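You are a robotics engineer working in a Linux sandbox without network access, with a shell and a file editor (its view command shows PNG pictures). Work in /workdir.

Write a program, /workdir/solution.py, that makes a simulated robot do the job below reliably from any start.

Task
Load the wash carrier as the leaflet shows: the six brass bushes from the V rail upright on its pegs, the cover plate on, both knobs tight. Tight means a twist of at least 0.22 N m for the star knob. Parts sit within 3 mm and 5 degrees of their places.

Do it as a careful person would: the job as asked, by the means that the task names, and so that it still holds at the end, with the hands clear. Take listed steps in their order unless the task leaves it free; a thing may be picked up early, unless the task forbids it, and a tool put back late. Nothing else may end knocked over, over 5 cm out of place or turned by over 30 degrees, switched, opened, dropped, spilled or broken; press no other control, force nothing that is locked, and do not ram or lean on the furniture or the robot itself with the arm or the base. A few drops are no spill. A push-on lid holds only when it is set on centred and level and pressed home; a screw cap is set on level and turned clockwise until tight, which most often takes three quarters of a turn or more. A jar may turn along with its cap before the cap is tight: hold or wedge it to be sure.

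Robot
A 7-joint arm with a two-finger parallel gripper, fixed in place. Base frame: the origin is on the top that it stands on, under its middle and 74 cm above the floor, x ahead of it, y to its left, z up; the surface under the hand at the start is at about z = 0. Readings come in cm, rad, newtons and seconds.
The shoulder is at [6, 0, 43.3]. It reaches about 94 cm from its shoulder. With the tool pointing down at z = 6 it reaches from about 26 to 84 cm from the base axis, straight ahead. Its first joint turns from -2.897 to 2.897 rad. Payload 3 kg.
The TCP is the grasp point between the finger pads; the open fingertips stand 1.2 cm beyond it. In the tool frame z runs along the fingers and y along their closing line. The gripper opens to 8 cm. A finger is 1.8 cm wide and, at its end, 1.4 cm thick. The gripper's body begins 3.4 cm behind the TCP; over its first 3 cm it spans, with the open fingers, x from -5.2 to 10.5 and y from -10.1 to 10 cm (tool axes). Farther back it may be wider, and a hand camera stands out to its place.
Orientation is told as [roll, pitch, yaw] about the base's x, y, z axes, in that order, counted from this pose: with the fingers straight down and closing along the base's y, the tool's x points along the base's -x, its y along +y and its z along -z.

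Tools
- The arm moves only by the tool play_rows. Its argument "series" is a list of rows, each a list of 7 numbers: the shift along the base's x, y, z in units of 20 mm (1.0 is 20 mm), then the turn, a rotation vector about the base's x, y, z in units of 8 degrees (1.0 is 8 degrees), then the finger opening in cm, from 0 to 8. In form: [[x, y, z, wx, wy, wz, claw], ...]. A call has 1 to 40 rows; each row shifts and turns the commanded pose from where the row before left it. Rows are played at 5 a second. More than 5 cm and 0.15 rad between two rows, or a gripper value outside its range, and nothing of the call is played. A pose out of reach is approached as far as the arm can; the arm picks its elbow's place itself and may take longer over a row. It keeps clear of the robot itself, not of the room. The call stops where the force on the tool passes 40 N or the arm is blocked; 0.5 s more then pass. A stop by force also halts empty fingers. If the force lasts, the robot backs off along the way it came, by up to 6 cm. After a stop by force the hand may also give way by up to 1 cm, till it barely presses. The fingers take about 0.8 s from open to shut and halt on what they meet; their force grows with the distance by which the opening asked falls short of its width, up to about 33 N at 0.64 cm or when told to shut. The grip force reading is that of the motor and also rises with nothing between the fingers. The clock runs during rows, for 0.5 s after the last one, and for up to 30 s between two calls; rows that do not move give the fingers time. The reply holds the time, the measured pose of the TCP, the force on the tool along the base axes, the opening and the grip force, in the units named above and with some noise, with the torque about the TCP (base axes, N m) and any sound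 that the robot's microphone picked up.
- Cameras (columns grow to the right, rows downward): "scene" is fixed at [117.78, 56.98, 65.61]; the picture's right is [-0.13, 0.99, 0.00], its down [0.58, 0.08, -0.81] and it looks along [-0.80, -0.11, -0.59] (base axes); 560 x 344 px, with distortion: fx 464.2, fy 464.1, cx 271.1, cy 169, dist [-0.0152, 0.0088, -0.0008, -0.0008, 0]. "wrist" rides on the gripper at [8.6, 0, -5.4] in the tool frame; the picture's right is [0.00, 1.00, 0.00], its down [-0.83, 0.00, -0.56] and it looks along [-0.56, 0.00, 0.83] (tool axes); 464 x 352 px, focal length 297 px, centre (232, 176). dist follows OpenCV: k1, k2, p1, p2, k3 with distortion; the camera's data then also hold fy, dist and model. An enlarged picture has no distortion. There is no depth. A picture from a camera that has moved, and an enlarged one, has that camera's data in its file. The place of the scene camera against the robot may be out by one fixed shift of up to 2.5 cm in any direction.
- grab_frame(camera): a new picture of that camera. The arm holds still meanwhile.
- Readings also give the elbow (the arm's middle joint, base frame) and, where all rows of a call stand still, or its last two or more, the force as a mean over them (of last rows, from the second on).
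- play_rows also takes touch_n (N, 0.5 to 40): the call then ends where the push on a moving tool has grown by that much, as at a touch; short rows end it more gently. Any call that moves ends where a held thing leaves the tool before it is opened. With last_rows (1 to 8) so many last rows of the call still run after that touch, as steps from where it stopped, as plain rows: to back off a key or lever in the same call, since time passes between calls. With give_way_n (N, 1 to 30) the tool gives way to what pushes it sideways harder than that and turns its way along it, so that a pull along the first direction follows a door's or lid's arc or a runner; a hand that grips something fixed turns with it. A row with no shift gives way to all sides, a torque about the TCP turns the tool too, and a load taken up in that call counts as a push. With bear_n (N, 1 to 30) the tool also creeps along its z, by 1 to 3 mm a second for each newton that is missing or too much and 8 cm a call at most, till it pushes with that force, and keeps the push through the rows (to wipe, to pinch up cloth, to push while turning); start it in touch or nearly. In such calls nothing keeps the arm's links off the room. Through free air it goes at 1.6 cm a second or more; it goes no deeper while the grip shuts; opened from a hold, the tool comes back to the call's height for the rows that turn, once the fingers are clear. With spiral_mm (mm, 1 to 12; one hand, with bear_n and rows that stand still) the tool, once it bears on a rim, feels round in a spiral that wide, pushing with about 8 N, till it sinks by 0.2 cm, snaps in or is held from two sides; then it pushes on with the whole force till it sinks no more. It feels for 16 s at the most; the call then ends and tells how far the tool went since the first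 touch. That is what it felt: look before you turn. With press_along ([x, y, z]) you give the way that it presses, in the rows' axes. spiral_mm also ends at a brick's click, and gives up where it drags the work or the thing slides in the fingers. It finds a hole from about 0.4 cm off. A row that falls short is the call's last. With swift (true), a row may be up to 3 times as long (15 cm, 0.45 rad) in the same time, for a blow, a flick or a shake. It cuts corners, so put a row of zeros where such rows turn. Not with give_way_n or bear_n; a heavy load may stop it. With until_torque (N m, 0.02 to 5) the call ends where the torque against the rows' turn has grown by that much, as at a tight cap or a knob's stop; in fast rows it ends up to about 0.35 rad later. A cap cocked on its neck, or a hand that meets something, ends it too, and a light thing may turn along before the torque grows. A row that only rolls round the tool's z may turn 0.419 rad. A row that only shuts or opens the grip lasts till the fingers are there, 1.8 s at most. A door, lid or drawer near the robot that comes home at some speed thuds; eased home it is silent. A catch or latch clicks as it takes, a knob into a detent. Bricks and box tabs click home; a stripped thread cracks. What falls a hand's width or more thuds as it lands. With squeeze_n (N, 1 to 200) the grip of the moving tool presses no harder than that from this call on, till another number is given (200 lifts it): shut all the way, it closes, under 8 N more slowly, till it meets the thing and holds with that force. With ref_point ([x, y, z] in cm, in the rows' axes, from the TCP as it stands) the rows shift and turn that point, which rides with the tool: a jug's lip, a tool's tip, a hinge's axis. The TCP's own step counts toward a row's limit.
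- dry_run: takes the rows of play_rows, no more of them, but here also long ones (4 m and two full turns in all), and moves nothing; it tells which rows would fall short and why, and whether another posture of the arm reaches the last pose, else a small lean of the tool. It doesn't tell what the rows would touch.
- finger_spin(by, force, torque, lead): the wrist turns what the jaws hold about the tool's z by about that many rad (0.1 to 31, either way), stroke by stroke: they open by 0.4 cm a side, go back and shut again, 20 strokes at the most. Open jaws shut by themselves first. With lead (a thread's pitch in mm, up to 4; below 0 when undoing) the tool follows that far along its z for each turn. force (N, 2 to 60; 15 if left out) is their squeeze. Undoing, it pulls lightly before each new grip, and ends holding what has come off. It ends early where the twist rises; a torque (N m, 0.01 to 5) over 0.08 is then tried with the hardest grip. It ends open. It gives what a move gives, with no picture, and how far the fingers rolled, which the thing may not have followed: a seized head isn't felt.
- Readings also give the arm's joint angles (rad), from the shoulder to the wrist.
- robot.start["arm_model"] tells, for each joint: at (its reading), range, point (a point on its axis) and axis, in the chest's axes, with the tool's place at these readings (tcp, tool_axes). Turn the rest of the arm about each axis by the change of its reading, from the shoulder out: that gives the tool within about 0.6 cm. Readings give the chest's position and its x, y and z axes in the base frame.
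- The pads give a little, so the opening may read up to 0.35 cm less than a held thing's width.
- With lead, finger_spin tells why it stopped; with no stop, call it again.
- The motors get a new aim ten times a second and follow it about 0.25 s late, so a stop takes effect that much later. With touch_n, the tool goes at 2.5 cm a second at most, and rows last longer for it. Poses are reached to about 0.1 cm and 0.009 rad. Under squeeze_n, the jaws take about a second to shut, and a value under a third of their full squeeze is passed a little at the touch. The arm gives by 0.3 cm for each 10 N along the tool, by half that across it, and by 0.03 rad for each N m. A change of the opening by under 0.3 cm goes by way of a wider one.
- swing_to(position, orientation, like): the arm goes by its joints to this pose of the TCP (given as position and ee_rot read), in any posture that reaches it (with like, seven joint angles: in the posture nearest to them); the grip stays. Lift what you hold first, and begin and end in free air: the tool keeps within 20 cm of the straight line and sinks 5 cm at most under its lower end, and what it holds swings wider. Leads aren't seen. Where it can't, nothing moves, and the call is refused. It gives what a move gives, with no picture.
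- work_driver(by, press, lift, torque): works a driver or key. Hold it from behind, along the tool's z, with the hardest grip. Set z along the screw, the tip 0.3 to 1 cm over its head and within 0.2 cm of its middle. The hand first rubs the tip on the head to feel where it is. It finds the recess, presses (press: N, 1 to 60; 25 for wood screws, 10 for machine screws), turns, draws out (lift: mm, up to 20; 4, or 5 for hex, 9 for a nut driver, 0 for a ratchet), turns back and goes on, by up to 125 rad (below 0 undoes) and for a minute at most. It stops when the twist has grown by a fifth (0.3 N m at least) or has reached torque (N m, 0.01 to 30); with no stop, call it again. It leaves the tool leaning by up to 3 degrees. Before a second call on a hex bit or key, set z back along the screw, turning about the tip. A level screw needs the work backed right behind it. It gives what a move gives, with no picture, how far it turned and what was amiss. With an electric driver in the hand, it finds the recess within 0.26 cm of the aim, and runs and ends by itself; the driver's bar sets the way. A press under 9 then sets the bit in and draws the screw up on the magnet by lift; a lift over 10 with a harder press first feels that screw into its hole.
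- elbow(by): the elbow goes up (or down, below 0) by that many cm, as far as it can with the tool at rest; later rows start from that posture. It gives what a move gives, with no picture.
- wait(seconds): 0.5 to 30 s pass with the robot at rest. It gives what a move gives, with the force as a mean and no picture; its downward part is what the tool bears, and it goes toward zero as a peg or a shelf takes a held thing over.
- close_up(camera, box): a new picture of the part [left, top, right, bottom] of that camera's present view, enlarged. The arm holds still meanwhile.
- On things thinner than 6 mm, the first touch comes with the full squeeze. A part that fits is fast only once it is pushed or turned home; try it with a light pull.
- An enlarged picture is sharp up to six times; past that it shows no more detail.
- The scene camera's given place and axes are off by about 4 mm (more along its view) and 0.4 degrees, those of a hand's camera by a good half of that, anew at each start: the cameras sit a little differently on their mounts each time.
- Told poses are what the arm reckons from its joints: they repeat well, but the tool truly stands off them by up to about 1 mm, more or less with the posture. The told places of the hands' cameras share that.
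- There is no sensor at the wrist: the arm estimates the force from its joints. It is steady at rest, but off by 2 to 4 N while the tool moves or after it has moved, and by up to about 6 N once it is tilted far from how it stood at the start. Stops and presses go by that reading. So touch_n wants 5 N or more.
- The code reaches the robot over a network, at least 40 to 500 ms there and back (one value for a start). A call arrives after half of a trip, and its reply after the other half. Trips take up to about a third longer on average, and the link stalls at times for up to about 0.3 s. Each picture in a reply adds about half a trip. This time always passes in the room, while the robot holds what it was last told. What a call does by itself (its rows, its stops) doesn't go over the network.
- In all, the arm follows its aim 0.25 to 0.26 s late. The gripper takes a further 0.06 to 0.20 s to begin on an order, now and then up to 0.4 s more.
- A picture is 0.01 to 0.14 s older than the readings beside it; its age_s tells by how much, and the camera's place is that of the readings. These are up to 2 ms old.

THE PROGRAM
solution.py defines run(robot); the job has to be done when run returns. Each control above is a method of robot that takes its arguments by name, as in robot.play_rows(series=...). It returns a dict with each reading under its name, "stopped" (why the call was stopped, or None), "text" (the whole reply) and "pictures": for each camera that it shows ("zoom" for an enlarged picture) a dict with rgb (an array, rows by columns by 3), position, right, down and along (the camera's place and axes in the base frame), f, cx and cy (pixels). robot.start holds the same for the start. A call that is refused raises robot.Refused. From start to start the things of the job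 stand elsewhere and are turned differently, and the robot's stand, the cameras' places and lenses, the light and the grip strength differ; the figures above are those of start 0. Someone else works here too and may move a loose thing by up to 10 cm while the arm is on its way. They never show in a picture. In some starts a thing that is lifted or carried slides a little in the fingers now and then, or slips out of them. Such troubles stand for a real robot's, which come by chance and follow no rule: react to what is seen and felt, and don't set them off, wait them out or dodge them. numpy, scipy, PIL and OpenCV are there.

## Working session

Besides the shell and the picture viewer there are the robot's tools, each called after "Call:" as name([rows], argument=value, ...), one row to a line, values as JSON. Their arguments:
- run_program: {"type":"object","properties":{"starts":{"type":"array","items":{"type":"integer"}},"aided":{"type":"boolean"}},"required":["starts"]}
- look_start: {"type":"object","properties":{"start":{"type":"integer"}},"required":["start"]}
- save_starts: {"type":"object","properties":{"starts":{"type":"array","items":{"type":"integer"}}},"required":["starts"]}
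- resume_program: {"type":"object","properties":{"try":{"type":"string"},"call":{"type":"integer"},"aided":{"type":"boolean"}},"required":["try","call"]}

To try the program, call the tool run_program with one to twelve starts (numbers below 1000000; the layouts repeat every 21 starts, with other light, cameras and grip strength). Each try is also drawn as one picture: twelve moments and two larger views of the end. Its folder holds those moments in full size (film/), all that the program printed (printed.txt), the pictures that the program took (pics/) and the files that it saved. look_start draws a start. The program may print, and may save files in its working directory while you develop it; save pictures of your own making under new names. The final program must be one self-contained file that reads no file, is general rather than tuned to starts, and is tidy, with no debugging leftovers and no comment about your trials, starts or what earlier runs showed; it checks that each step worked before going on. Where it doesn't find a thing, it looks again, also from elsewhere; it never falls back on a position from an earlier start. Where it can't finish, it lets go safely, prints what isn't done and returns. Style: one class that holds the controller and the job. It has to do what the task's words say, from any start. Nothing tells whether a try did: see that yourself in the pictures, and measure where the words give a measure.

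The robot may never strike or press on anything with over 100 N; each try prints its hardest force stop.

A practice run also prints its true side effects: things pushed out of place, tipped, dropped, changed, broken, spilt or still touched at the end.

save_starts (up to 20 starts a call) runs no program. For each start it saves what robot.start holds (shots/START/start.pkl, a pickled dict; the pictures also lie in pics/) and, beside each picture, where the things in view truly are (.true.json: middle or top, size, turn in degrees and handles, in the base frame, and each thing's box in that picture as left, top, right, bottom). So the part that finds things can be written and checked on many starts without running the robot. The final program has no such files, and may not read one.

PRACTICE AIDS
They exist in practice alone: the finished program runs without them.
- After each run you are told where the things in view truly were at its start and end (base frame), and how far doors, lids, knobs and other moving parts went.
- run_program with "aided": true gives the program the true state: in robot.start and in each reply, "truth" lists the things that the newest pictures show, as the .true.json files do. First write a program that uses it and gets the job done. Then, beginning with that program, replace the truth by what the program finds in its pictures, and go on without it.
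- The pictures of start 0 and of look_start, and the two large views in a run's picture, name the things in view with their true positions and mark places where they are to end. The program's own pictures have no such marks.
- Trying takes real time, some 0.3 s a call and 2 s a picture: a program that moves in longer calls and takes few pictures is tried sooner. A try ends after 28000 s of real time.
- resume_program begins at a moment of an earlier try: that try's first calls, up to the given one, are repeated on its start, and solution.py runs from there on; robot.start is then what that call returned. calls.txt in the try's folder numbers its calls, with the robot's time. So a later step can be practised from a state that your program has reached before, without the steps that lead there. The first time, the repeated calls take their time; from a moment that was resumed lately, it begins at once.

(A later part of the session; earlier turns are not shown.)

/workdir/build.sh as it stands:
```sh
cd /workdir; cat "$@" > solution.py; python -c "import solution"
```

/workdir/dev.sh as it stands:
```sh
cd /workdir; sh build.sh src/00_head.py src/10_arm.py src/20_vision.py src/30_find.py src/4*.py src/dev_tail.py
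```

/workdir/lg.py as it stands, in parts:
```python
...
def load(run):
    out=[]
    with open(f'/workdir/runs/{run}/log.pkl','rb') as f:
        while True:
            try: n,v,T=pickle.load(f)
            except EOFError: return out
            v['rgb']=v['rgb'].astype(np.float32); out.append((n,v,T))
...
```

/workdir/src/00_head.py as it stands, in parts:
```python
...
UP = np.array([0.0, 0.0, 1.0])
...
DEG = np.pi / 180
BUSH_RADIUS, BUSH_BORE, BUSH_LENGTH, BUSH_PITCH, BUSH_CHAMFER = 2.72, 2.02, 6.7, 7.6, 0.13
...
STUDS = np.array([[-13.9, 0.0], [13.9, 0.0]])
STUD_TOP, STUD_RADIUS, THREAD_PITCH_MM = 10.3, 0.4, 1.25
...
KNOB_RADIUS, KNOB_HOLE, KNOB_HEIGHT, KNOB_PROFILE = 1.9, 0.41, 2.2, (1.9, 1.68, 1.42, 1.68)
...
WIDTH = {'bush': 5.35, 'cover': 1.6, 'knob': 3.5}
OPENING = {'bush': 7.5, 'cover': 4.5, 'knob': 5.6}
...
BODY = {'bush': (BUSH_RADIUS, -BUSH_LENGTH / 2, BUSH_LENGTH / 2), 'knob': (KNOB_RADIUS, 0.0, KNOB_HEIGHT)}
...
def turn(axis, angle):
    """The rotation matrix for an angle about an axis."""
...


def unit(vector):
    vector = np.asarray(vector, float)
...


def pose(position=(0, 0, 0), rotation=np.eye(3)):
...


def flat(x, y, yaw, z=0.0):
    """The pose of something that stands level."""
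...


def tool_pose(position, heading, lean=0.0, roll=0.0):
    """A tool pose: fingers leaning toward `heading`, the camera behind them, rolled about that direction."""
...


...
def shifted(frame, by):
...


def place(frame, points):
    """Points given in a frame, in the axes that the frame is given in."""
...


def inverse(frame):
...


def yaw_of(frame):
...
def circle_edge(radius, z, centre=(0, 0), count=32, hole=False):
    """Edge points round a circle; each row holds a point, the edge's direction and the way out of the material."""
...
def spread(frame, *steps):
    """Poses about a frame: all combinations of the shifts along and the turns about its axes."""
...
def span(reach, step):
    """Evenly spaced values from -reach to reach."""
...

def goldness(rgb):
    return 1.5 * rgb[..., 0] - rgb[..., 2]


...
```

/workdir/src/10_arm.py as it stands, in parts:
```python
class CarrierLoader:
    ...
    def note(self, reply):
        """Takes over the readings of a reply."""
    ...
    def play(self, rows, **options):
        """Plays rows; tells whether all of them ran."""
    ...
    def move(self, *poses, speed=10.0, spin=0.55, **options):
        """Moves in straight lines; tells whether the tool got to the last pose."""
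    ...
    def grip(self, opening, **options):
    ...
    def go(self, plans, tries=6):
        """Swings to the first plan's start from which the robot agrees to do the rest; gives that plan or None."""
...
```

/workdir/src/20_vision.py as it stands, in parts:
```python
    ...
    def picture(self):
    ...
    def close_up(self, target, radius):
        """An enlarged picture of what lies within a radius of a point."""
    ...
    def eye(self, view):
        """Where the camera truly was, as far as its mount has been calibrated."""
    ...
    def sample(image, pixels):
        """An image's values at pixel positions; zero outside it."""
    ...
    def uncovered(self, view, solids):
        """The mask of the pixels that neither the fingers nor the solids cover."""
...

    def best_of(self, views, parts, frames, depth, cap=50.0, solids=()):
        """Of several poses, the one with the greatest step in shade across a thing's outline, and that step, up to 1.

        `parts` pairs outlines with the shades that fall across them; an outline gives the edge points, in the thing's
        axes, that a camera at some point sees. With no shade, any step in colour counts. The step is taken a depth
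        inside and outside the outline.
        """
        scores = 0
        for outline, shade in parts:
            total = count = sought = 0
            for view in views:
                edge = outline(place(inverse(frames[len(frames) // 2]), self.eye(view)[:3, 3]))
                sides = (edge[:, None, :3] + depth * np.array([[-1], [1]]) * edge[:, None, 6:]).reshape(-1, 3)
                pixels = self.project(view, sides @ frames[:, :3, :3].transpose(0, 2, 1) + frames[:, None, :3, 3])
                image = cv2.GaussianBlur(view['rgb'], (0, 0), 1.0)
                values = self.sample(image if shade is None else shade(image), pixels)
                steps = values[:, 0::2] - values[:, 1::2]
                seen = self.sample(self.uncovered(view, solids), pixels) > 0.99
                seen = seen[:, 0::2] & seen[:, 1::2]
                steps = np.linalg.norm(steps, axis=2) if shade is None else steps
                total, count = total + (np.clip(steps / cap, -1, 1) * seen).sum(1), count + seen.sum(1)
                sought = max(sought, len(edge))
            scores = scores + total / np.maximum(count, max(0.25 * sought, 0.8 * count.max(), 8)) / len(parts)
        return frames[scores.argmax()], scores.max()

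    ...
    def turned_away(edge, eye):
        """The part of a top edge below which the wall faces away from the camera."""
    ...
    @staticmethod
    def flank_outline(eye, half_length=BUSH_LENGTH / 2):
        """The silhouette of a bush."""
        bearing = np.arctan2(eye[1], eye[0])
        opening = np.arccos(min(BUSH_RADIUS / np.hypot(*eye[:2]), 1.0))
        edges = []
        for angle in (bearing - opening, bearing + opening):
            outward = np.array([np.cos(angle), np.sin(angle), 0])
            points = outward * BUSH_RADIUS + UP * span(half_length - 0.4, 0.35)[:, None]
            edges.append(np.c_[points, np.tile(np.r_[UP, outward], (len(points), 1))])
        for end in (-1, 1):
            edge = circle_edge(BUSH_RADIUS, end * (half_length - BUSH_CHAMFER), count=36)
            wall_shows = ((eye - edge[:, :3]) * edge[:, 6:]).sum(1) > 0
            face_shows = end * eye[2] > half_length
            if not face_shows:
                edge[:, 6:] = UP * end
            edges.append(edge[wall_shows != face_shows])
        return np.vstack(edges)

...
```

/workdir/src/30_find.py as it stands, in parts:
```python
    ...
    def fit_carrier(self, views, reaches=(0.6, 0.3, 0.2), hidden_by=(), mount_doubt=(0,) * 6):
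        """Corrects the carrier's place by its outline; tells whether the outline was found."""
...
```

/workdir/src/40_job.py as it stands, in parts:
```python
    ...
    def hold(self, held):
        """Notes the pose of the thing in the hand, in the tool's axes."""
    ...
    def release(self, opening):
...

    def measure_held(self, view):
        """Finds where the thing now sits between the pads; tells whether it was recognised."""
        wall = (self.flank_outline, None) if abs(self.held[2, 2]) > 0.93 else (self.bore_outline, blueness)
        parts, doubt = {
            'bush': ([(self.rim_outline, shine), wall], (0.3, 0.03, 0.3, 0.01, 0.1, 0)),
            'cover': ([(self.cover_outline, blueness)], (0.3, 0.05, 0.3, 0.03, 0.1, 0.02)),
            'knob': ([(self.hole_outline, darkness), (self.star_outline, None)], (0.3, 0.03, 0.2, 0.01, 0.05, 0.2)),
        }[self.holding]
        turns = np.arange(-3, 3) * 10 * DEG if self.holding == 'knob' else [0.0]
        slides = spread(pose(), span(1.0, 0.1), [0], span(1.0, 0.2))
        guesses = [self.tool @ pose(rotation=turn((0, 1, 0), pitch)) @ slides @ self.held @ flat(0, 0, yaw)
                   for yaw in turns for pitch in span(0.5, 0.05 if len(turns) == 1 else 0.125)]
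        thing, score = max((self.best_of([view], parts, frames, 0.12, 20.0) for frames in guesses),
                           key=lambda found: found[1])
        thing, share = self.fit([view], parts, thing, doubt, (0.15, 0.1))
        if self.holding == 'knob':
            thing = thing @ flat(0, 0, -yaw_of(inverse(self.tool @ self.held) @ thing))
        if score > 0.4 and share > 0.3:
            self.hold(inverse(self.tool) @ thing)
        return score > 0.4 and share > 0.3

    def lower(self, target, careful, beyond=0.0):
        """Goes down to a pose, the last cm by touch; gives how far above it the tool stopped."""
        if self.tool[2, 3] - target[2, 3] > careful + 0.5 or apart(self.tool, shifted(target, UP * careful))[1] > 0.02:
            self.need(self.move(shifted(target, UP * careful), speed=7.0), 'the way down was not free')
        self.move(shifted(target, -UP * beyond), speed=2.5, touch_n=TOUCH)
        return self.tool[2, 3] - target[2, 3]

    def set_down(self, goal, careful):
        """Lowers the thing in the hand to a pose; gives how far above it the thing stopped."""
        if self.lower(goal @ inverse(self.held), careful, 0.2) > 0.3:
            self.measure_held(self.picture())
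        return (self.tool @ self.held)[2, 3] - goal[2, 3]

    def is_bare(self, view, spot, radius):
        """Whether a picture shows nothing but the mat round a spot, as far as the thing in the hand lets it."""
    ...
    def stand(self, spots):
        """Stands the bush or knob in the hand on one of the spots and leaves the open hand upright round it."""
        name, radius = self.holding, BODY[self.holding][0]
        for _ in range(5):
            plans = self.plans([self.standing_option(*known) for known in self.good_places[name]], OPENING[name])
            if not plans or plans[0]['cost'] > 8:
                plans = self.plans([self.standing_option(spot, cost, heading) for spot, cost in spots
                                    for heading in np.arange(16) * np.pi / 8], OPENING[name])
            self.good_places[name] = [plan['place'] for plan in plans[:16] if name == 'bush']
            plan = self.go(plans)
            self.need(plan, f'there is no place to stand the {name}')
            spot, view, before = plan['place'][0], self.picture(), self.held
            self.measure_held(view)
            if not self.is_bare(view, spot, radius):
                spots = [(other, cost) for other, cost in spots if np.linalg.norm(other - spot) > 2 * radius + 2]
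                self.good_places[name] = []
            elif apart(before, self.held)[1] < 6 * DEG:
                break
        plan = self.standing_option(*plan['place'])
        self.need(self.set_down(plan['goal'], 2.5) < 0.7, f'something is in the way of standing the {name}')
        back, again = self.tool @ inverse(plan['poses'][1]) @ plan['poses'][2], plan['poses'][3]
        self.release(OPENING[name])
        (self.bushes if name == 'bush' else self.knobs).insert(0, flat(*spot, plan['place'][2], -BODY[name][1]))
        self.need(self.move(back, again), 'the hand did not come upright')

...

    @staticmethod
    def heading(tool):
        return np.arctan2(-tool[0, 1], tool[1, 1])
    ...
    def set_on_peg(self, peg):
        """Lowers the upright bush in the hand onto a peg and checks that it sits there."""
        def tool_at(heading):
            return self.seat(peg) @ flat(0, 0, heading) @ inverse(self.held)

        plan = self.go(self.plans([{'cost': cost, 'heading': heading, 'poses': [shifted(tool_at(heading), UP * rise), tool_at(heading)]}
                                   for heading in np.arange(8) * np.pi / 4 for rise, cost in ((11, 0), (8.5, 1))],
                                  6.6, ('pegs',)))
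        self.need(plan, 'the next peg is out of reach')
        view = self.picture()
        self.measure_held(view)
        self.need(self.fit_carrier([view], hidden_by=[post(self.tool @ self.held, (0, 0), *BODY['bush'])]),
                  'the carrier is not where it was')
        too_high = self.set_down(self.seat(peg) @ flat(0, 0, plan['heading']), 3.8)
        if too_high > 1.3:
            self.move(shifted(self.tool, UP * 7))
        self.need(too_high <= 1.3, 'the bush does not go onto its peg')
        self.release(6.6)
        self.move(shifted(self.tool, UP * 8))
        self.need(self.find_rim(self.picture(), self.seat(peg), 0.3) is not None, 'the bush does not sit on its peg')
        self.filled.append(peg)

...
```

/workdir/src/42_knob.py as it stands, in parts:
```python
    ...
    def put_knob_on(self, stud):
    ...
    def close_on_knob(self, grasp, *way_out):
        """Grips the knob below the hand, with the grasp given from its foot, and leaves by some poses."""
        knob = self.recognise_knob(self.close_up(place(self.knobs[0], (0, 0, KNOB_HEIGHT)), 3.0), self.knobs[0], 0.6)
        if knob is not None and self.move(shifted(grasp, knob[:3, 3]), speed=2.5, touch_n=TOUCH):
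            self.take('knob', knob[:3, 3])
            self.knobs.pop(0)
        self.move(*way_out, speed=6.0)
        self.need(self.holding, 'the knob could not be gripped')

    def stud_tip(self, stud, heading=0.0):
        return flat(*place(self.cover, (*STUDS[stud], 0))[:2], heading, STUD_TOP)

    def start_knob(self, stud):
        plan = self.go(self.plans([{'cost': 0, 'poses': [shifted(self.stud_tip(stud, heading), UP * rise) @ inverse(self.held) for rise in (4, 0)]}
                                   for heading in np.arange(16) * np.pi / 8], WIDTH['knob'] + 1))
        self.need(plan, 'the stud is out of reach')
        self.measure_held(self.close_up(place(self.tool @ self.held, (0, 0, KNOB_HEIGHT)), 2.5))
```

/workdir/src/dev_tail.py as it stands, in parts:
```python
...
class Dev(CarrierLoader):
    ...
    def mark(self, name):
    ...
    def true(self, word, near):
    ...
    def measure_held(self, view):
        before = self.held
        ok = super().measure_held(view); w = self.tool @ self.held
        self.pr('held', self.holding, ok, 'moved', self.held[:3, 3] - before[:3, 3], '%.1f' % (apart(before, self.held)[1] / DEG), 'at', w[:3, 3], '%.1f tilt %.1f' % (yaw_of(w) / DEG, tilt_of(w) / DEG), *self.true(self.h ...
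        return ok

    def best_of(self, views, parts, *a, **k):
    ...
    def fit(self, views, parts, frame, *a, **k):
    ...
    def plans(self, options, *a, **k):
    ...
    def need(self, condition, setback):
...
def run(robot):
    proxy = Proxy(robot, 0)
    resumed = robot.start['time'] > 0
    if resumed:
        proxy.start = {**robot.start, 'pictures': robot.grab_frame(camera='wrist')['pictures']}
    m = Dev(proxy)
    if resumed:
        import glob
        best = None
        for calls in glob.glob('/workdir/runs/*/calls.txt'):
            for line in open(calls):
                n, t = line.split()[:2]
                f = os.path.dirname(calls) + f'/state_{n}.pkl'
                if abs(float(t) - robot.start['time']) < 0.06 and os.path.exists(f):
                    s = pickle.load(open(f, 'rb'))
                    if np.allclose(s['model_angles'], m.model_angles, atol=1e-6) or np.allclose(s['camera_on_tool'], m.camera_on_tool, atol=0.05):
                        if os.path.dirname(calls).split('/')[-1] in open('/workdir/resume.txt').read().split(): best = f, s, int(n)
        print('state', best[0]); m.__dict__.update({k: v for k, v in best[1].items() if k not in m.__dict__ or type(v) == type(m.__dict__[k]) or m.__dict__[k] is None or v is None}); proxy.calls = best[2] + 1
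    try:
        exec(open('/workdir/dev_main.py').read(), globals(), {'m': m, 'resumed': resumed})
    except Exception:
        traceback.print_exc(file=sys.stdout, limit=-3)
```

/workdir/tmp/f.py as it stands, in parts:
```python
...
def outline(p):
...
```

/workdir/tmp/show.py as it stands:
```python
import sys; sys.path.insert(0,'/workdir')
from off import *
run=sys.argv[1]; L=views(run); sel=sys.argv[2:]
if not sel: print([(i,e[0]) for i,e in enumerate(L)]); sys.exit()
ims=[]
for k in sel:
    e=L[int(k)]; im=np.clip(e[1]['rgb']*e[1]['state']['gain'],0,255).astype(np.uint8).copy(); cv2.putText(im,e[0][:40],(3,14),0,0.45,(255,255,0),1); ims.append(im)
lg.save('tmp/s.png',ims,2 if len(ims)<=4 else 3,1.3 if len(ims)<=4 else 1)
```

```bash
cd /workdir && python - <<'E'
p='src/40_job.py'; s=open(p).read()
a=s.index("    def measure_held"); b=s.index("    def lower")
s=s[:a]+'''    def measure_held(self):
        """Finds where the thing now sits between the pads; tells whether it was recognised."""
        wall = (self.flank_outline, None) if abs(self.held[2, 2]) > 0.93 else (self.bore_outline, blueness)
        parts, doubt = {
            'bush': ([(self.rim_outline, shine), wall], (0.3, 0.03, 0.3, 0.01, 0.1, 0)),
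            'cover': ([(self.cover_outline, blueness)], (0.3, 0.05, 0.3, 0.03, 0.1, 0.02)),
            'knob': ([(self.hole_outline, darkness), (self.star_outline, None)], (0.15, 0.03, 0.06, 0.01, 0.03, 0.2)),
        }[self.holding]
        if self.holding == 'knob':
            view, depth, price = self.close_up(place(self.tool @ self.held, UP * KNOB_HEIGHT), 2.8), 0.08, 0.15
            turns = itertools.product(span(0.4, 0.1), np.arange(-3, 3) * 10 * DEG)
        else:
            view, depth, price = self.picture(), 0.12, 0.0
            turns = itertools.product(span(0.5, 0.05), [0.0])
        slides = spread(pose(), span(1.0, 0.1), [0], span(1.0, 0.2))
        prices = price * np.linalg.norm(slides[:, :3, 3], axis=1)
        thing, score = max((self.best_of([view], parts, self.tool @ pose(rotation=turn((0, 1, 0), pitch)) @ slides
                                         @ self.held @ flat(0, 0, yaw), depth, 20.0, prices + 2 * price * abs(pitch))
                            for pitch, yaw in turns), key=lambda found: found[1])
        thing, share = self.fit([view], parts, thing, doubt, (0.15, 0.1))
        if self.holding == 'knob':
            thing = thing @ flat(0, 0, -yaw_of(inverse(self.tool @ self.held) @ thing))
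        if score > 0.4 and share > 0.3:
            self.hold(inverse(self.tool) @ thing)
        return score > 0.4 and share > 0.3

'''+s[b:]
s=s.replace("self.measure_held(self.picture())","self.measure_held()")
s=s.replace('''            spot, view, before = plan['place'][0], self.picture(), self.held
            self.measure_held(view)
            if not self.is_bare(view, spot, radius):''','''            spot, before = plan['place'][0], self.held
            self.measure_held()
            if not self.is_bare(self.view if name == 'bush' else self.picture(), spot, radius):''')
s=s.replace('''        view = self.picture()
        self.measure_held(view)
        self.need(self.fit_carrier([view], hidden_by''','''        self.measure_held()
        self.need(self.fit_carrier([self.view], hidden_by''')
s=s.replace('''        back, again = self.tool @ inverse(plan['poses'][1]) @ plan['poses'][2], plan['poses'][3]
        self.release(OPENING[name])
        (self.bushes if name == 'bush' else self.knobs).insert(0, flat(*spot, plan['place'][2], -BODY[name][1]))
''','''        back, again = self.tool @ inverse(plan['poses'][1]) @ plan['poses'][2], plan['poses'][3]
        self.release(OPENING[name])
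        (self.bushes if name == 'bush' else self.knobs).insert(0, flat(*spot, plan['place'][2], -BODY[name][1]))
''')
open(p,'w').write(s)
p='src/20_vision.py'; s=open(p).read()
s=s.replace("def best_of(self, views, parts, frames, depth, cap=50.0, solids=()):","def best_of(self, views, parts, frames, depth, cap=50.0, prices=0.0):")
s=s.replace("        inside and outside the outline.\n        \"\"\"\n        scores = 0\n","        inside and outside the outline. Each pose's price is taken off its score.\n        \"\"\"\n        scores = -prices\n")
s=s.replace("seen = self.sample(self.uncovered(view, solids), pixels) > 0.99\n                seen = seen[:, 0::2]","seen = self.sample(view['open'], pixels) > 0.99\n                seen = seen[:, 0::2]")
s=s.replace('''    def flank_outline(eye, half_length=BUSH_LENGTH / 2):
        """The silhouette of a bush."""
        bearing = np.arctan2(eye[1], eye[0])
        opening = np.arccos(min(BUSH_RADIUS / np.hypot(*eye[:2]), 1.0))''','''    def flank_outline(eye, half_length=BUSH_LENGTH / 2):
        """The silhouette of a bush."""
        bearing = np.arctan2(eye[1], eye[0])
        opening = np.arccos(min(BUSH_RADIUS / np.hypot(*eye[:2]), 1.0))''')
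s=s.replace('''    @staticmethod
    def hole_outline''','''    def stud_outline(self, eye):
        """The silhouette of a stud's end; its tip is at the origin."""
        sides = np.outer((-1, 1), unit(np.cross(UP, eye)))
        flanks = [np.r_[side * STUD_RADIUS - UP * depth, UP, side] for side in sides for depth in np.arange(0.3, 1.1, 0.1)]
        return np.vstack([flanks, self.turned_away(circle_edge(STUD_RADIUS, -0.13), eye)])

    @staticmethod
    def hole_outline''')
open(p,'w').write(s)
p='src/41_cover.py'; s=open(p).read()
s=s.replace("self.measure_held(self.picture())","self.measure_held()")
open(p,'w').write(s)
p='src/00_head.py'; s=open(p).read()
s=s.replace('''def goldness''','''def redness(rgb):
    return rgb[..., 0]


def goldness''')
open(p,'w').write(s)
p='src/42_knob.py'; s=open(p).read()
s=s.replace("3.0), self.knobs[0], 0.6)","3.4), self.knobs[0], 1.0)")
a=s.index("    def stud_tip")
s=s[:a]+'''    def stud_tip(self, stud, heading=0.0):
        return flat(*place(self.carrier, (*STUDS[stud], 0))[:2], heading, STUD_TOP)

    def start_knob(self, stud):
        """Sets the upright knob in the hand on a stud and presses it onto the start of the thread."""
        plan = self.go(self.plans([{'cost': 0, 'heading': heading,
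                                    'poses': [shifted(self.stud_tip(stud, heading), UP * rise) @ inverse(self.held) for rise in (4, 0)]}
                                   for heading in np.arange(16) * np.pi / 8], WIDTH['knob'] + 1))
        self.need(plan, 'the stud is out of reach')
        self.measure_held()
        tip = self.stud_tip(stud, plan['heading'])
        view, parts = self.close_up(tip[:3, 3], 2.5), [(self.stud_outline, redness)]
        tip, score = self.best_of([view], parts, spread(tip, span(0.6, 0.05), span(0.6, 0.05)), 0.08)
        self.need(score > 0.6, 'the stud is not where it was')
        tip, _ = self.fit([view], parts, tip, (0.2, 0.2, 0, 0, 0, 0), (0.1, 0.06))
        self.tip = tip
'''
open(p,'w').write(s)
p='src/dev_tail.py'; s=open(p).read()
s=s.replace("def measure_held(self, view):","def measure_held(self):").replace("super().measure_held(view)","super().measure_held()")
open(p,'w').write(s)
E
cat > dev_main.py <<'E'
m.put_knob_on(0)
tip = m.tip
m.mark('hover')
h = m.lower(shifted(tip, -UP*1.0) @ inverse(m.held), 2.0)
print('stopped above', (m.tool@m.held)[:3,3], m.force)
m.close_up(tip[:3,3], 3.5)
m.play([[0]*6+[0]]*2, bear_n=8, spiral_mm=3, press_along=[0,0,-1])
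print('now', (m.tool@m.held)[:3,3], m.force)
m.close_up(tip[:3,3], 3.5)
m.mark('on stud')
m.holding=None
for k in range(4):
    m.note(m.robot.finger_spin(by=7, force=15, torque=0.3, lead=1.25))
    print([l for l in m.reply['text'].split('\n') if l.split(':')[0] not in ('joint angles','elbow','chest position','chest axes','mean force','wrist_force')])
    m.close_up(tip[:3,3], 3.5)
    print(m.true('knob',tip[:3,3]))
E
sh dev.sh; grep -n "best_of(" src/*.py | grep -i solids
```

```text
(no output)
```

Call:
resume_program(try="015_start1", call=212, aided=true)

```text
start 1: the program ran to its end; ended at 591 s after 42 calls; force stops 0; side effects: none; picture: runs/019_start1/film.png
truly, at the start (base frame, cm): wash carrier middle [23.4, -43.7, 5.2], turned -48.0 degrees; brass bush middle [24.0, -17.0, 5.9], turned 45.0 degrees; brass bush middle [29.4, -22.3, 5.9], turned 45.0 degrees; brass bush middle [34.8, -27.7, 5.9], turned 45.0 degrees; brass bush middle [40.2, -33.1, 5.9], turned 45.0 degrees; brass bush middle [45.5, -38.5, 5.9], turned 45.0 degrees; brass bush middle [50.9, -43.8, 5.9], turned 45.0 degrees; blue cover plate middle [49.0, -66.7, 2.2], turned -53.0 degrees; star knob middle [27.2, -11.6, 1.1], turned 55.0 degrees; star knob middle [9.6, -21.7, 1.1], turned -121.0 degrees
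truly, at the end (base frame, cm): wash carrier middle [23.3, -43.7, 5.2], turned -48.0 degrees; brass bush middle [26.0, -53.0, 4.8], turned -3.0 degrees; brass bush middle [20.2, -46.5, 4.8], turned -2.0 degrees; brass bush middle [14.5, -40.2, 4.8], turned 43.0 degrees; brass bush middle [32.3, -47.3, 4.8], turned 87.0 degrees; brass bush middle [26.5, -40.9, 4.8], turned -3.0 degrees; brass bush middle [20.9, -34.5, 4.8], turned -3.0 degrees; blue cover plate middle [23.4, -43.8, 10.3], turned -48.0 degrees; star knob middle [27.2, -11.6, 1.1], turned 55.0 degrees; star knob middle [14.1, -33.5, 10.0], turned 51.0 degrees; leaflet middle [53.0, -15.6, 13.3], turned -39.0 degrees
state /workdir/runs/015_start1/state_212.pkl
stopped above [ 14.14 -33.56  10.24] [0.5 0.8 2.3]
now [ 14.28 -33.83   9.4 ] [ 2.1 -0.6 -0.5]
['time: 491.2', 'position: [14.08, -33.49, 11.63]', 'ee_rot: [0.035, -0.014, -1.913]', 'moment: [0.3, 0.18, 0.16]', 'finger_gap: 5.17', 'grip_force: 0.0', 'fingers rolled: 6.999', 'strokes: 4']
('true', [14.1, -33.5, 10.4], 175.0, 0)
['time: 521.5', 'position: [14.13, -33.54, 11.49]', 'ee_rot: [0.046, 0.009, -2.635]', 'moment: [0.24, 0.46, 0.14]', 'finger_gap: 5.17', 'grip_force: 0.0', 'fingers rolled: 6.999', 'strokes: 4']
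('true', [14.1, -33.5, 10.3], 133.0, 0)
['time: 551.3', 'position: [14.09, -33.57, 11.44]', 'ee_rot: [0.031, 0.042, 2.929]', 'moment: [0.51, 0.34, 0.21]', 'finger_gap: 5.17', 'grip_force: 0.1', 'fingers rolled: 6.999', 'strokes: 3']
('true', [14.1, -33.5, 10.1], 92.0, 0)
['time: 590.7', 'position: [14.06, -33.51, 11.27]', 'ee_rot: [0.012, -0.046, -0.934]', 'moment: [0.37, 0.05, 0.17]', 'finger_gap: 5.17', 'grip_force: 0.0', 'fingers rolled: 6.999', 'strokes: 4']
('true', [14.1, -33.5, 10.0], 51.0, 0)
```

```bash
cd /workdir; sed -n '/^224/,$p' runs/019_start1/log.txt | cut -c1-300; python tmp/show.py 019_start1
```

```text
224 422s play_ close_on_knob<pick_knob  p [11.72, -23.76, 14.71] r [ -0.23  15.07 -45.78] f [1.5, -1.1, -1.9] gap 3.35 23.1 
    plans stand 0 0 0.0s
    plans stand 384 43 6.9s cost 3.8 room 0.6 [-2.11  0.3   0.28  2.81 -0.77  0.35  0.1 ]
225 431s swing stand<put_knob_on  p [1.57, -28.63, 11.01] r [  0.    14.9  -67.38] f [0.3, -1.3, -1.8] gap 3.35 22.9 
    fit measure_held 0.96 [  1.48 -28.29   9.23] -82.17 by [0.01 0.08 0.03]
    held knob True moved [ 0.27  0.04 -0.21] 1.0 at [  1.48 -28.29   9.23] -67.4 tilt 0.9 true [1.5, -28.4, 10.1] -142.0 0
229 434s play_ lower<set_down  p [1.56, -28.82, 4.33] r [ -0.23  14.09 -67.49] f [0.8, -1.2, -0.1] gap 3.35 23.3 
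230 436s play_ lower<set_down {'touch_n': 13.0} p [1.52, -28.79, 2.05] r [  0.29  14.21 -67.49] f [0.6, -1.7, -0.9] gap 3.35 23.1 stopped in row 7: the force on the tool changed by as much as was asked; the commanded pose now lies on the row's line, as far along as the tool got
231 438s play_ grip<release  p [1.52, -28.79, 2.05] r [  0.29  14.21 -67.38] f [0.7, -1.3, -0.6] gap 5.54 0.2 
232 439s play_ stand<put_knob_on  p [1.57, -28.51, 2.16] r [  0.11  -0.17 -67.78] f [0.5, -0.9, 0.7] gap 5.54 0.0 
    best recognise_knob 0.98
    fit recognise_knob 0.94 [  1.59 -28.73   0.  ] -81.94 by [-0.01  0.    0.  ]
234 441s play_ close_on_knob<put_knob_on {'touch_n': 13.0} p [1.59, -28.73, 2.04] r [  0.    -0.11 -67.9 ] f [0.9, -0.8, 0.5] gap 5.54 0.1 
235 442s play_ grip<take  p [1.52, -28.77, 2.04] r [  0.    -0.17 -67.9 ] f [1.0, -1.2, 0.5] gap 3.35 23.1 
236 445s play_ close_on_knob<put_knob_on  p [1.62, -28.51, 11.15] r [  0.29  -0.11 -67.78] f [0.0, -2.3, -2.0] gap 3.35 23.0 
== 236 start_knob (0,)
    plans start_knob 16 16 0.2s cost 1.2 room 1.9 [-2.09  0.15  0.61  2.86 -0.52  0.18  0.21]
237 448s swing start_knob<method  p [16.39, -62.63, 57.77] r [-41.83 -47.04 -36.33] f [2.4, 0.6, -1.7] gap 3.35 23.1 
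238 451s swing start_knob<method  p [13.98, -33.48, 16.36] r [ -0.11  -0.11 -67.38] f [0.8, -1.0, -2.2] gap 3.35 23.4 
    fit measure_held 0.88 [ 13.96 -33.35  14.  ] -82.65 by [-0.01  0.12  0.08]
    held knob True moved [0.11 0.03 0.32] 1.5 at [ 13.96 -33.35  14.  ] -67.4 tilt 1.6 true [13.8, -33.1, 15.2] -142.0 3
    best start_knob 0.94
    fit start_knob 0.91 [ 14.17 -33.57  10.3 ] -67.50 by [ 0.02 -0.06  0.  ]
== 241 hover
242 455s play_ lower<<module>  p [14.1, -33.65, 13.65] r [  0.52  -1.49 -67.38] f [1.5, -0.4, -0.6] gap 3.35 23.1 
243 456s play_ lower<<module> {'touch_n': 13.0} p [14.12, -33.64, 12.6] r [  0.4   -1.49 -67.38] f [0.5, 0.8, 2.3] gap 3.35 23.1 stopped in row 4: the force on the tool changed by as much as was asked; the commanded pose now lies on the row's line, as far along as the tool got
245 461s play_ <module><<module> {'bear_n': 8, 'spiral_mm': 3, 'press_along': [0, 0, -1]} p [14.25, -33.9, 11.76] r [  0.52  -1.78 -67.9 ] f [2.1, -0.6, -0.5] gap 3.35 23.4 stopped in row 2: it sank and bears again, or is held from two sides; the commanded pose is now the measured one
== 246 on stud
247 491s finge <module><<module> {'by': 7, 'force': 15, 'torque': 0.3, 'lead': 1.25} p [14.08, -33.49, 11.63] r [   2.01   -0.8  -109.61] f [1.9, -0.3, -0.9] gap 5.17 0.0 
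249 522s finge <module><<module> {'by': 7, 'force': 15, 'torque': 0.3, 'lead': 1.25} p [14.13, -33.54, 11.49] r [   2.64    0.52 -150.97] f [2.5, 0.5, -0.4] gap 5.17 0.0 
251 551s finge <module><<module> {'by': 7, 'force': 15, 'torque': 0.3, 'lead': 1.25} p [14.09, -33.57, 11.44] r [  1.78   2.41 167.82] f [2.1, -1.6, 0.4] gap 5.17 0.1 
253 591s finge <module><<module> {'by': 7, 'force': 15, 'torque': 0.3, 'lead': 1.25} p [14.06, -33.51, 11.27] r [  0.69  -2.64 -53.51] f [0.7, 0.4, 0.2] gap 5.17 0.0 
[(0, '0 '), (1, '215 look_from<locate_knob'), (2, '216 close_up<locate_knob'), (3, '221 close_up<close_on_knob'), (4, '227 close_up<measure_held'), (5, '228 stand<put_knob_on'), (6, '233 close_up<close_on_knob'), (7, '240 close_up<measure_held'), (8, '241 close_up<start_knob'), (9, '244 close_up<<module>'), (10, '246 close_up<<module>'), (11, '248 close_up<<module>'), (12, '250 close_up<<module>'), (13, '252 close_up<<module>'), (14, '254 close_up<<module>')]
```

```bash
cd /workdir && echo "013_start0 013_start1 013_start6 013_start7 013_start11 013_start14 013_start19 015_start1 019_start1" > resume.txt; cat > dev_main.py <<'E'
tip = m.tip
def tell(): print([l for l in m.reply['text'].split('\n') if l.split(':')[0] not in ('joint angles','elbow','chest position','chest axes','mean force','wrist_force')])
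m.release(5.6)
m.move(tool_pose((*tip[:2,3], 9.45+2.1), m.heading(m.tool)), speed=3)
for k in range(3):
    m.note(m.robot.finger_spin(by=20, force=15, torque=0.33, lead=1.25))
    tell()
    m.close_up(tip[:3,3], 3.5)
    print(m.true('knob',tip[:3,3]))
    if m.stopped: break
m.mark('tight')
m.grip(0); m.note(m.robot.wait(seconds=0.5)); tell()
for k in range(8):
    m.play([[0,0,0,0,0,-0.15,0]]*1+[[0]*7]*2); print(m.reply['moment'], m.reply['ee_rot'][2], m.gap)
m.grip(5.6)
m.close_up(tip[:3,3], 3.5)
print(m.true('knob',tip[:3,3]))
E
sh dev.sh
```

```text
(no output)
```

Call:
resume_program(try="019_start1", call=246, aided=true)

```text
start 1: the program crashed; ended at 463 s after 1 calls; force stops 0; side effects: wc knob1 is still touched; picture: runs/020_start1/film.png
truly, at the start (base frame, cm): wash carrier middle [23.4, -43.7, 5.2], turned -48.0 degrees; brass bush middle [24.0, -17.0, 5.9], turned 45.0 degrees; brass bush middle [29.4, -22.3, 5.9], turned 45.0 degrees; brass bush middle [34.8, -27.7, 5.9], turned 45.0 degrees; brass bush middle [40.2, -33.1, 5.9], turned 45.0 degrees; brass bush middle [45.5, -38.5, 5.9], turned 45.0 degrees; brass bush middle [50.9, -43.8, 5.9], turned 45.0 degrees; blue cover plate middle [49.0, -66.7, 2.2], turned -53.0 degrees; star knob middle [27.2, -11.6, 1.1], turned 55.0 degrees; star knob middle [9.6, -21.7, 1.1], turned -121.0 degrees
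truly, at the end (base frame, cm): wash carrier middle [23.4, -43.7, 5.2], turned -48.0 degrees; brass bush middle [26.0, -53.0, 4.8], turned -3.0 degrees; brass bush middle [20.2, -46.5, 4.8], turned -3.0 degrees; brass bush middle [14.5, -40.2, 4.8], turned 42.0 degrees; brass bush middle [32.3, -47.2, 4.8], turned 87.0 degrees; brass bush middle [26.5, -40.9, 4.8], turned -3.0 degrees; brass bush middle [20.9, -34.5, 4.8], turned -3.0 degrees; blue cover plate middle [23.4, -43.8, 10.3], turned -48.0 degrees; star knob middle [27.2, -11.6, 1.1], turned 55.0 degrees; star knob middle [14.1, -33.5, 10.6], turned -142.0 degrees; leaflet middle [53.0, -15.6, 13.3], turned -39.0 degrees
Traceback (most recent call last):
  File "solution.py", line 1640, in run
    print('state', best[0]); m.__dict__.update({k: v for k, v in best[1].items() if k not in m.__dict__ or type(v) == type(m.__dict__[k]) or m.__dict__[k] is None or v is None}); proxy.calls = best[2] + 1
                   ~~~~^^^
TypeError: 'NoneType' object is not subscriptable
```

```bash
cd /workdir && tail -14 runs/019_start1/calls.txt | head -8; head -2 runs/019_start1/calls.txt; ls runs/019_start1/*.pkl; tail -3 runs/020_start1/calls.txt; head -3 runs/020_start1/calls.txt
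```

```text
241 452.5 s close_up
242 454.7 s play_rows
243 456.3 s play_rows
244 456.6 s close_up
245 461.1 s play_rows
246 461.3 s close_up
247 491.2 s finger_spin
248 491.4 s close_up
1 1.4 s play_rows
2 3.0 s swing_to
runs/019_start1/log.pkl
runs/019_start1/state_213.pkl
runs/019_start1/state_236.pkl
runs/019_start1/state_241.pkl
runs/019_start1/state_246.pkl
245 462.3 s play_rows
246 462.5 s close_up
247 462.8 s grab_frame
1 1.4 s play_rows
2 3.0 s swing_to
3 3.2 s grab_frame
```

```bash
cd /workdir && python - <<'E'
p='src/dev_tail.py'; s=open(p).read()
a=s.index("        import glob"); b=s.index("        print('state'")
s=s[:a]+'''        best = None
        for line in open('/workdir/resume.txt'):
            name, n = line.split(); f = f'/workdir/runs/{name}/state_{n}.pkl'
            s = pickle.load(open(f, 'rb'))
            if np.allclose(s['model_angles'], m.model_angles, atol=1e-3) and np.allclose(s['camera_on_tool'], m.camera_on_tool, atol=0.08): best = f, s, int(n)
'''+s[b:]
open(p,'w').write(s)
E
echo "019_start1 246" > resume.txt; sh dev.sh
```

```text
(no output)
```

Call:
resume_program(try="019_start1", call=246, aided=true)

```text
start 1: the program ran to its end; ended at 531 s after 4 calls; force stops 0; side effects: none; picture: runs/021_start1/film.png
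truly, at the start (base frame, cm): wash carrier middle [23.4, -43.7, 5.2], turned -48.0 degrees; brass bush middle [24.0, -17.0, 5.9], turned 45.0 degrees; brass bush middle [29.4, -22.3, 5.9], turned 45.0 degrees; brass bush middle [34.8, -27.7, 5.9], turned 45.0 degrees; brass bush middle [40.2, -33.1, 5.9], turned 45.0 degrees; brass bush middle [45.5, -38.5, 5.9], turned 45.0 degrees; brass bush middle [50.9, -43.8, 5.9], turned 45.0 degrees; blue cover plate middle [49.0, -66.7, 2.2], turned -53.0 degrees; star knob middle [27.2, -11.6, 1.1], turned 55.0 degrees; star knob middle [9.6, -21.7, 1.1], turned -121.0 degrees
truly, at the end (base frame, cm): wash carrier middle [23.4, -43.7, 5.2], turned -48.0 degrees; brass bush middle [26.0, -53.0, 4.8], turned -3.0 degrees; brass bush middle [20.2, -46.5, 4.8], turned -3.0 degrees; brass bush middle [14.5, -40.2, 4.8], turned 42.0 degrees; brass bush middle [32.3, -47.2, 4.8], turned 87.0 degrees; brass bush middle [26.5, -40.9, 4.8], turned -3.0 degrees; brass bush middle [20.9, -34.5, 4.8], turned -3.0 degrees; blue cover plate middle [23.4, -43.8, 10.3], turned -48.0 degrees; star knob middle [27.2, -11.6, 1.1], turned 55.0 degrees; star knob middle [14.1, -33.5, 10.2], turned -124.0 degrees; leaflet middle [53.0, -15.6, 13.3], turned -39.0 degrees
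state /workdir/runs/019_start1/state_246.pkl
Traceback (most recent call last):
  File "solution.py", line 1637, in run
    exec(open('/workdir/dev_main.py').read(), globals(), {'m': m, 'resumed': resumed})
    ~~~~^^^^^^^^^^^^^^^^^^^^^^^^^^^^^^^^^^^^^^^^^^^^^^^^^^^^^^^^^^^^^^^^^^^^^^^^^^^^^^
  File "<string>", line 7, in <module>
  File "<string>", line 2, in tell
NameError: name 'm' is not defined
```

```bash
cd /workdir && sed -i "s/globals(), {'m': m, 'resumed': resumed})/{**globals(), 'm': m, 'resumed': resumed})/" src/dev_tail.py; sh dev.sh
```

```text
(no output)
```

Call:
resume_program(try="019_start1", call=246, aided=true)

```text
start 1: the program ran to its end; ended at 680 s after 21 calls; force stops 0; side effects: none; picture: runs/022_start1/film.png
truly, at the start (base frame, cm): wash carrier middle [23.4, -43.7, 5.2], turned -48.0 degrees; brass bush middle [24.0, -17.0, 5.9], turned 45.0 degrees; brass bush middle [29.4, -22.3, 5.9], turned 45.0 degrees; brass bush middle [34.8, -27.7, 5.9], turned 45.0 degrees; brass bush middle [40.2, -33.1, 5.9], turned 45.0 degrees; brass bush middle [45.5, -38.5, 5.9], turned 45.0 degrees; brass bush middle [50.9, -43.8, 5.9], turned 45.0 degrees; blue cover plate middle [49.0, -66.7, 2.2], turned -53.0 degrees; star knob middle [27.2, -11.6, 1.1], turned 55.0 degrees; star knob middle [9.6, -21.7, 1.1], turned -121.0 degrees
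truly, at the end (base frame, cm): wash carrier middle [23.4, -43.7, 5.2], turned -48.0 degrees; brass bush middle [26.0, -53.0, 4.8], turned -3.0 degrees; brass bush middle [20.2, -46.5, 4.8], turned -3.0 degrees; brass bush middle [14.5, -40.2, 4.8], turned 42.0 degrees; brass bush middle [32.3, -47.2, 4.8], turned 87.0 degrees; brass bush middle [26.6, -40.9, 4.8], turned -3.0 degrees; brass bush middle [20.9, -34.5, 4.8], turned -3.0 degrees; blue cover plate middle [23.4, -43.7, 10.8], turned -48.0 degrees; star knob middle [27.2, -11.6, 1.1], turned 55.0 degrees; star knob middle [14.1, -33.5, 9.7], turned -31.0 degrees; leaflet middle [53.0, -15.6, 13.3], turned -39.0 degrees
state /workdir/runs/019_start1/state_246.pkl
['time: 532.2', 'position: [14.12, -33.55, 11.15]', 'ee_rot: [-0.005, 0.012, 2.293]', 'moment: [0.26, 0.32, 0.42]', 'finger_gap: 5.17', 'grip_force: 0.1', 'fingers rolled: 18.5', 'strokes: 7']
('true', [14.1, -33.5, 10.2], -123.0, 0)
['time: 595.6', 'position: [14.07, -33.49, 11.04]', 'ee_rot: [0.003, 0.018, 2.282]', 'moment: [0.26, 0.3, 0.15]', 'finger_gap: 5.17', 'grip_force: 0.1', 'fingers rolled: 15.708', 'strokes: 6']
('true', [14.1, -33.5, 9.9], 56.0, 0)
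['time: 663.8', 'position: [14.45, -33.72, 11.21]', 'ee_rot: [0.012, 0.021, 2.28]', 'moment: [0.36, 0.17, 0.13]', 'finger_gap: 5.18', 'grip_force: 0.0', 'fingers rolled: 15.708', 'strokes: 6']
('true', [14.1, -33.5, 9.7], -31.0, 0)
['time: 666.9', 'position: [14.38, -33.78, 11.23]', 'ee_rot: [0.012, 0.021, 2.281]', 'moment: [0.17, 0.38, 0.38]', 'finger_gap: 3.36', 'grip_force: 22.8']
[0.15, 0.21, 0.59] 2.267 3.37
[0.25, 0.15, 0.51] 2.248 3.37
[0.39, 0.4, 0.39] 2.229 3.39
[0.57, 0.46, 0.41] 2.201 3.4
[0.22, 0.15, 0.29] 2.184 3.42
[0.12, 0.38, 0.37] 2.164 3.42
[0.3, 0.18, 0.39] 2.138 3.42
[0.27, 0.17, 0.55] 2.117 3.42
('true', [14.1, -33.5, 9.7], -31.0, 0)
```

```bash
cd /workdir && python tmp/show.py 022_start1 1 2 3 4; cat runs/022_start1/log.txt | cut -c1-250 | head -12
```

```text
248 464s play_ grip<release  p [14.19, -33.69, 11.5] r [  0.17  -1.72 -67.67] f [0.8, 0.1, -0.7] gap 5.54 0.0 
249 465s play_ <module><<module>  p [14.21, -33.56, 11.59] r [ -0.17  -0.23 -67.67] f [0.1, -1.9, -0.3] gap 5.54 0.1 
250 532s finge <module><<module> {'by': 20, 'force': 15, 'torque': 0.33, 'lead': 1.25} p [14.12, -33.55, 11.15] r [ -0.29   0.69 131.38] f [1.5, -0.6, -1.0] gap 5.17 0.1 
252 596s finge <module><<module> {'by': 20, 'force': 15, 'torque': 0.33, 'lead': 1.25} p [14.07, -33.49, 11.04] r [  0.17   1.03 130.75] f [1.0, 0.3, -0.6] gap 5.17 0.1 
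254 664s finge <module><<module> {'by': 20, 'force': 15, 'torque': 0.33, 'lead': 1.25} p [14.45, -33.72, 11.21] r [  0.69   1.2  130.63] f [1.7, 0.1, 0.6] gap 5.18 0.0 
== 255 tight
256 666s play_ grip<<module>  p [14.38, -33.78, 11.23] r [  0.69   1.2  130.63] f [1.4, 1.4, 2.3] gap 3.36 23.2 
257 667s wait <module><<module> {'seconds': 0.5} p [14.38, -33.78, 11.23] r [  0.69   1.2  130.69] f [2.5, 0.6, 0.8] gap 3.36 22.8 
258 668s play_ <module><<module>  p [14.39, -33.8, 11.23] r [  0.69   1.2  129.89] f [-1.4, -3.5, -0.8] gap 3.37 23.2 
259 670s play_ <module><<module>  p [14.4, -33.83, 11.23] r [  0.69   1.09 128.8 ] f [-1.5, -4.4, -0.4] gap 3.37 23.2 
260 671s play_ <module><<module>  p [14.41, -33.85, 11.2] r [  0.8    1.2  127.71] f [-0.3, -7.1, -1.0] gap 3.39 23.1 
261 672s play_ <module><<module>  p [14.39, -33.85, 11.2] r [  0.8    0.8  126.11] f [1.4, -6.3, -1.9] gap 3.4 22.2 
```

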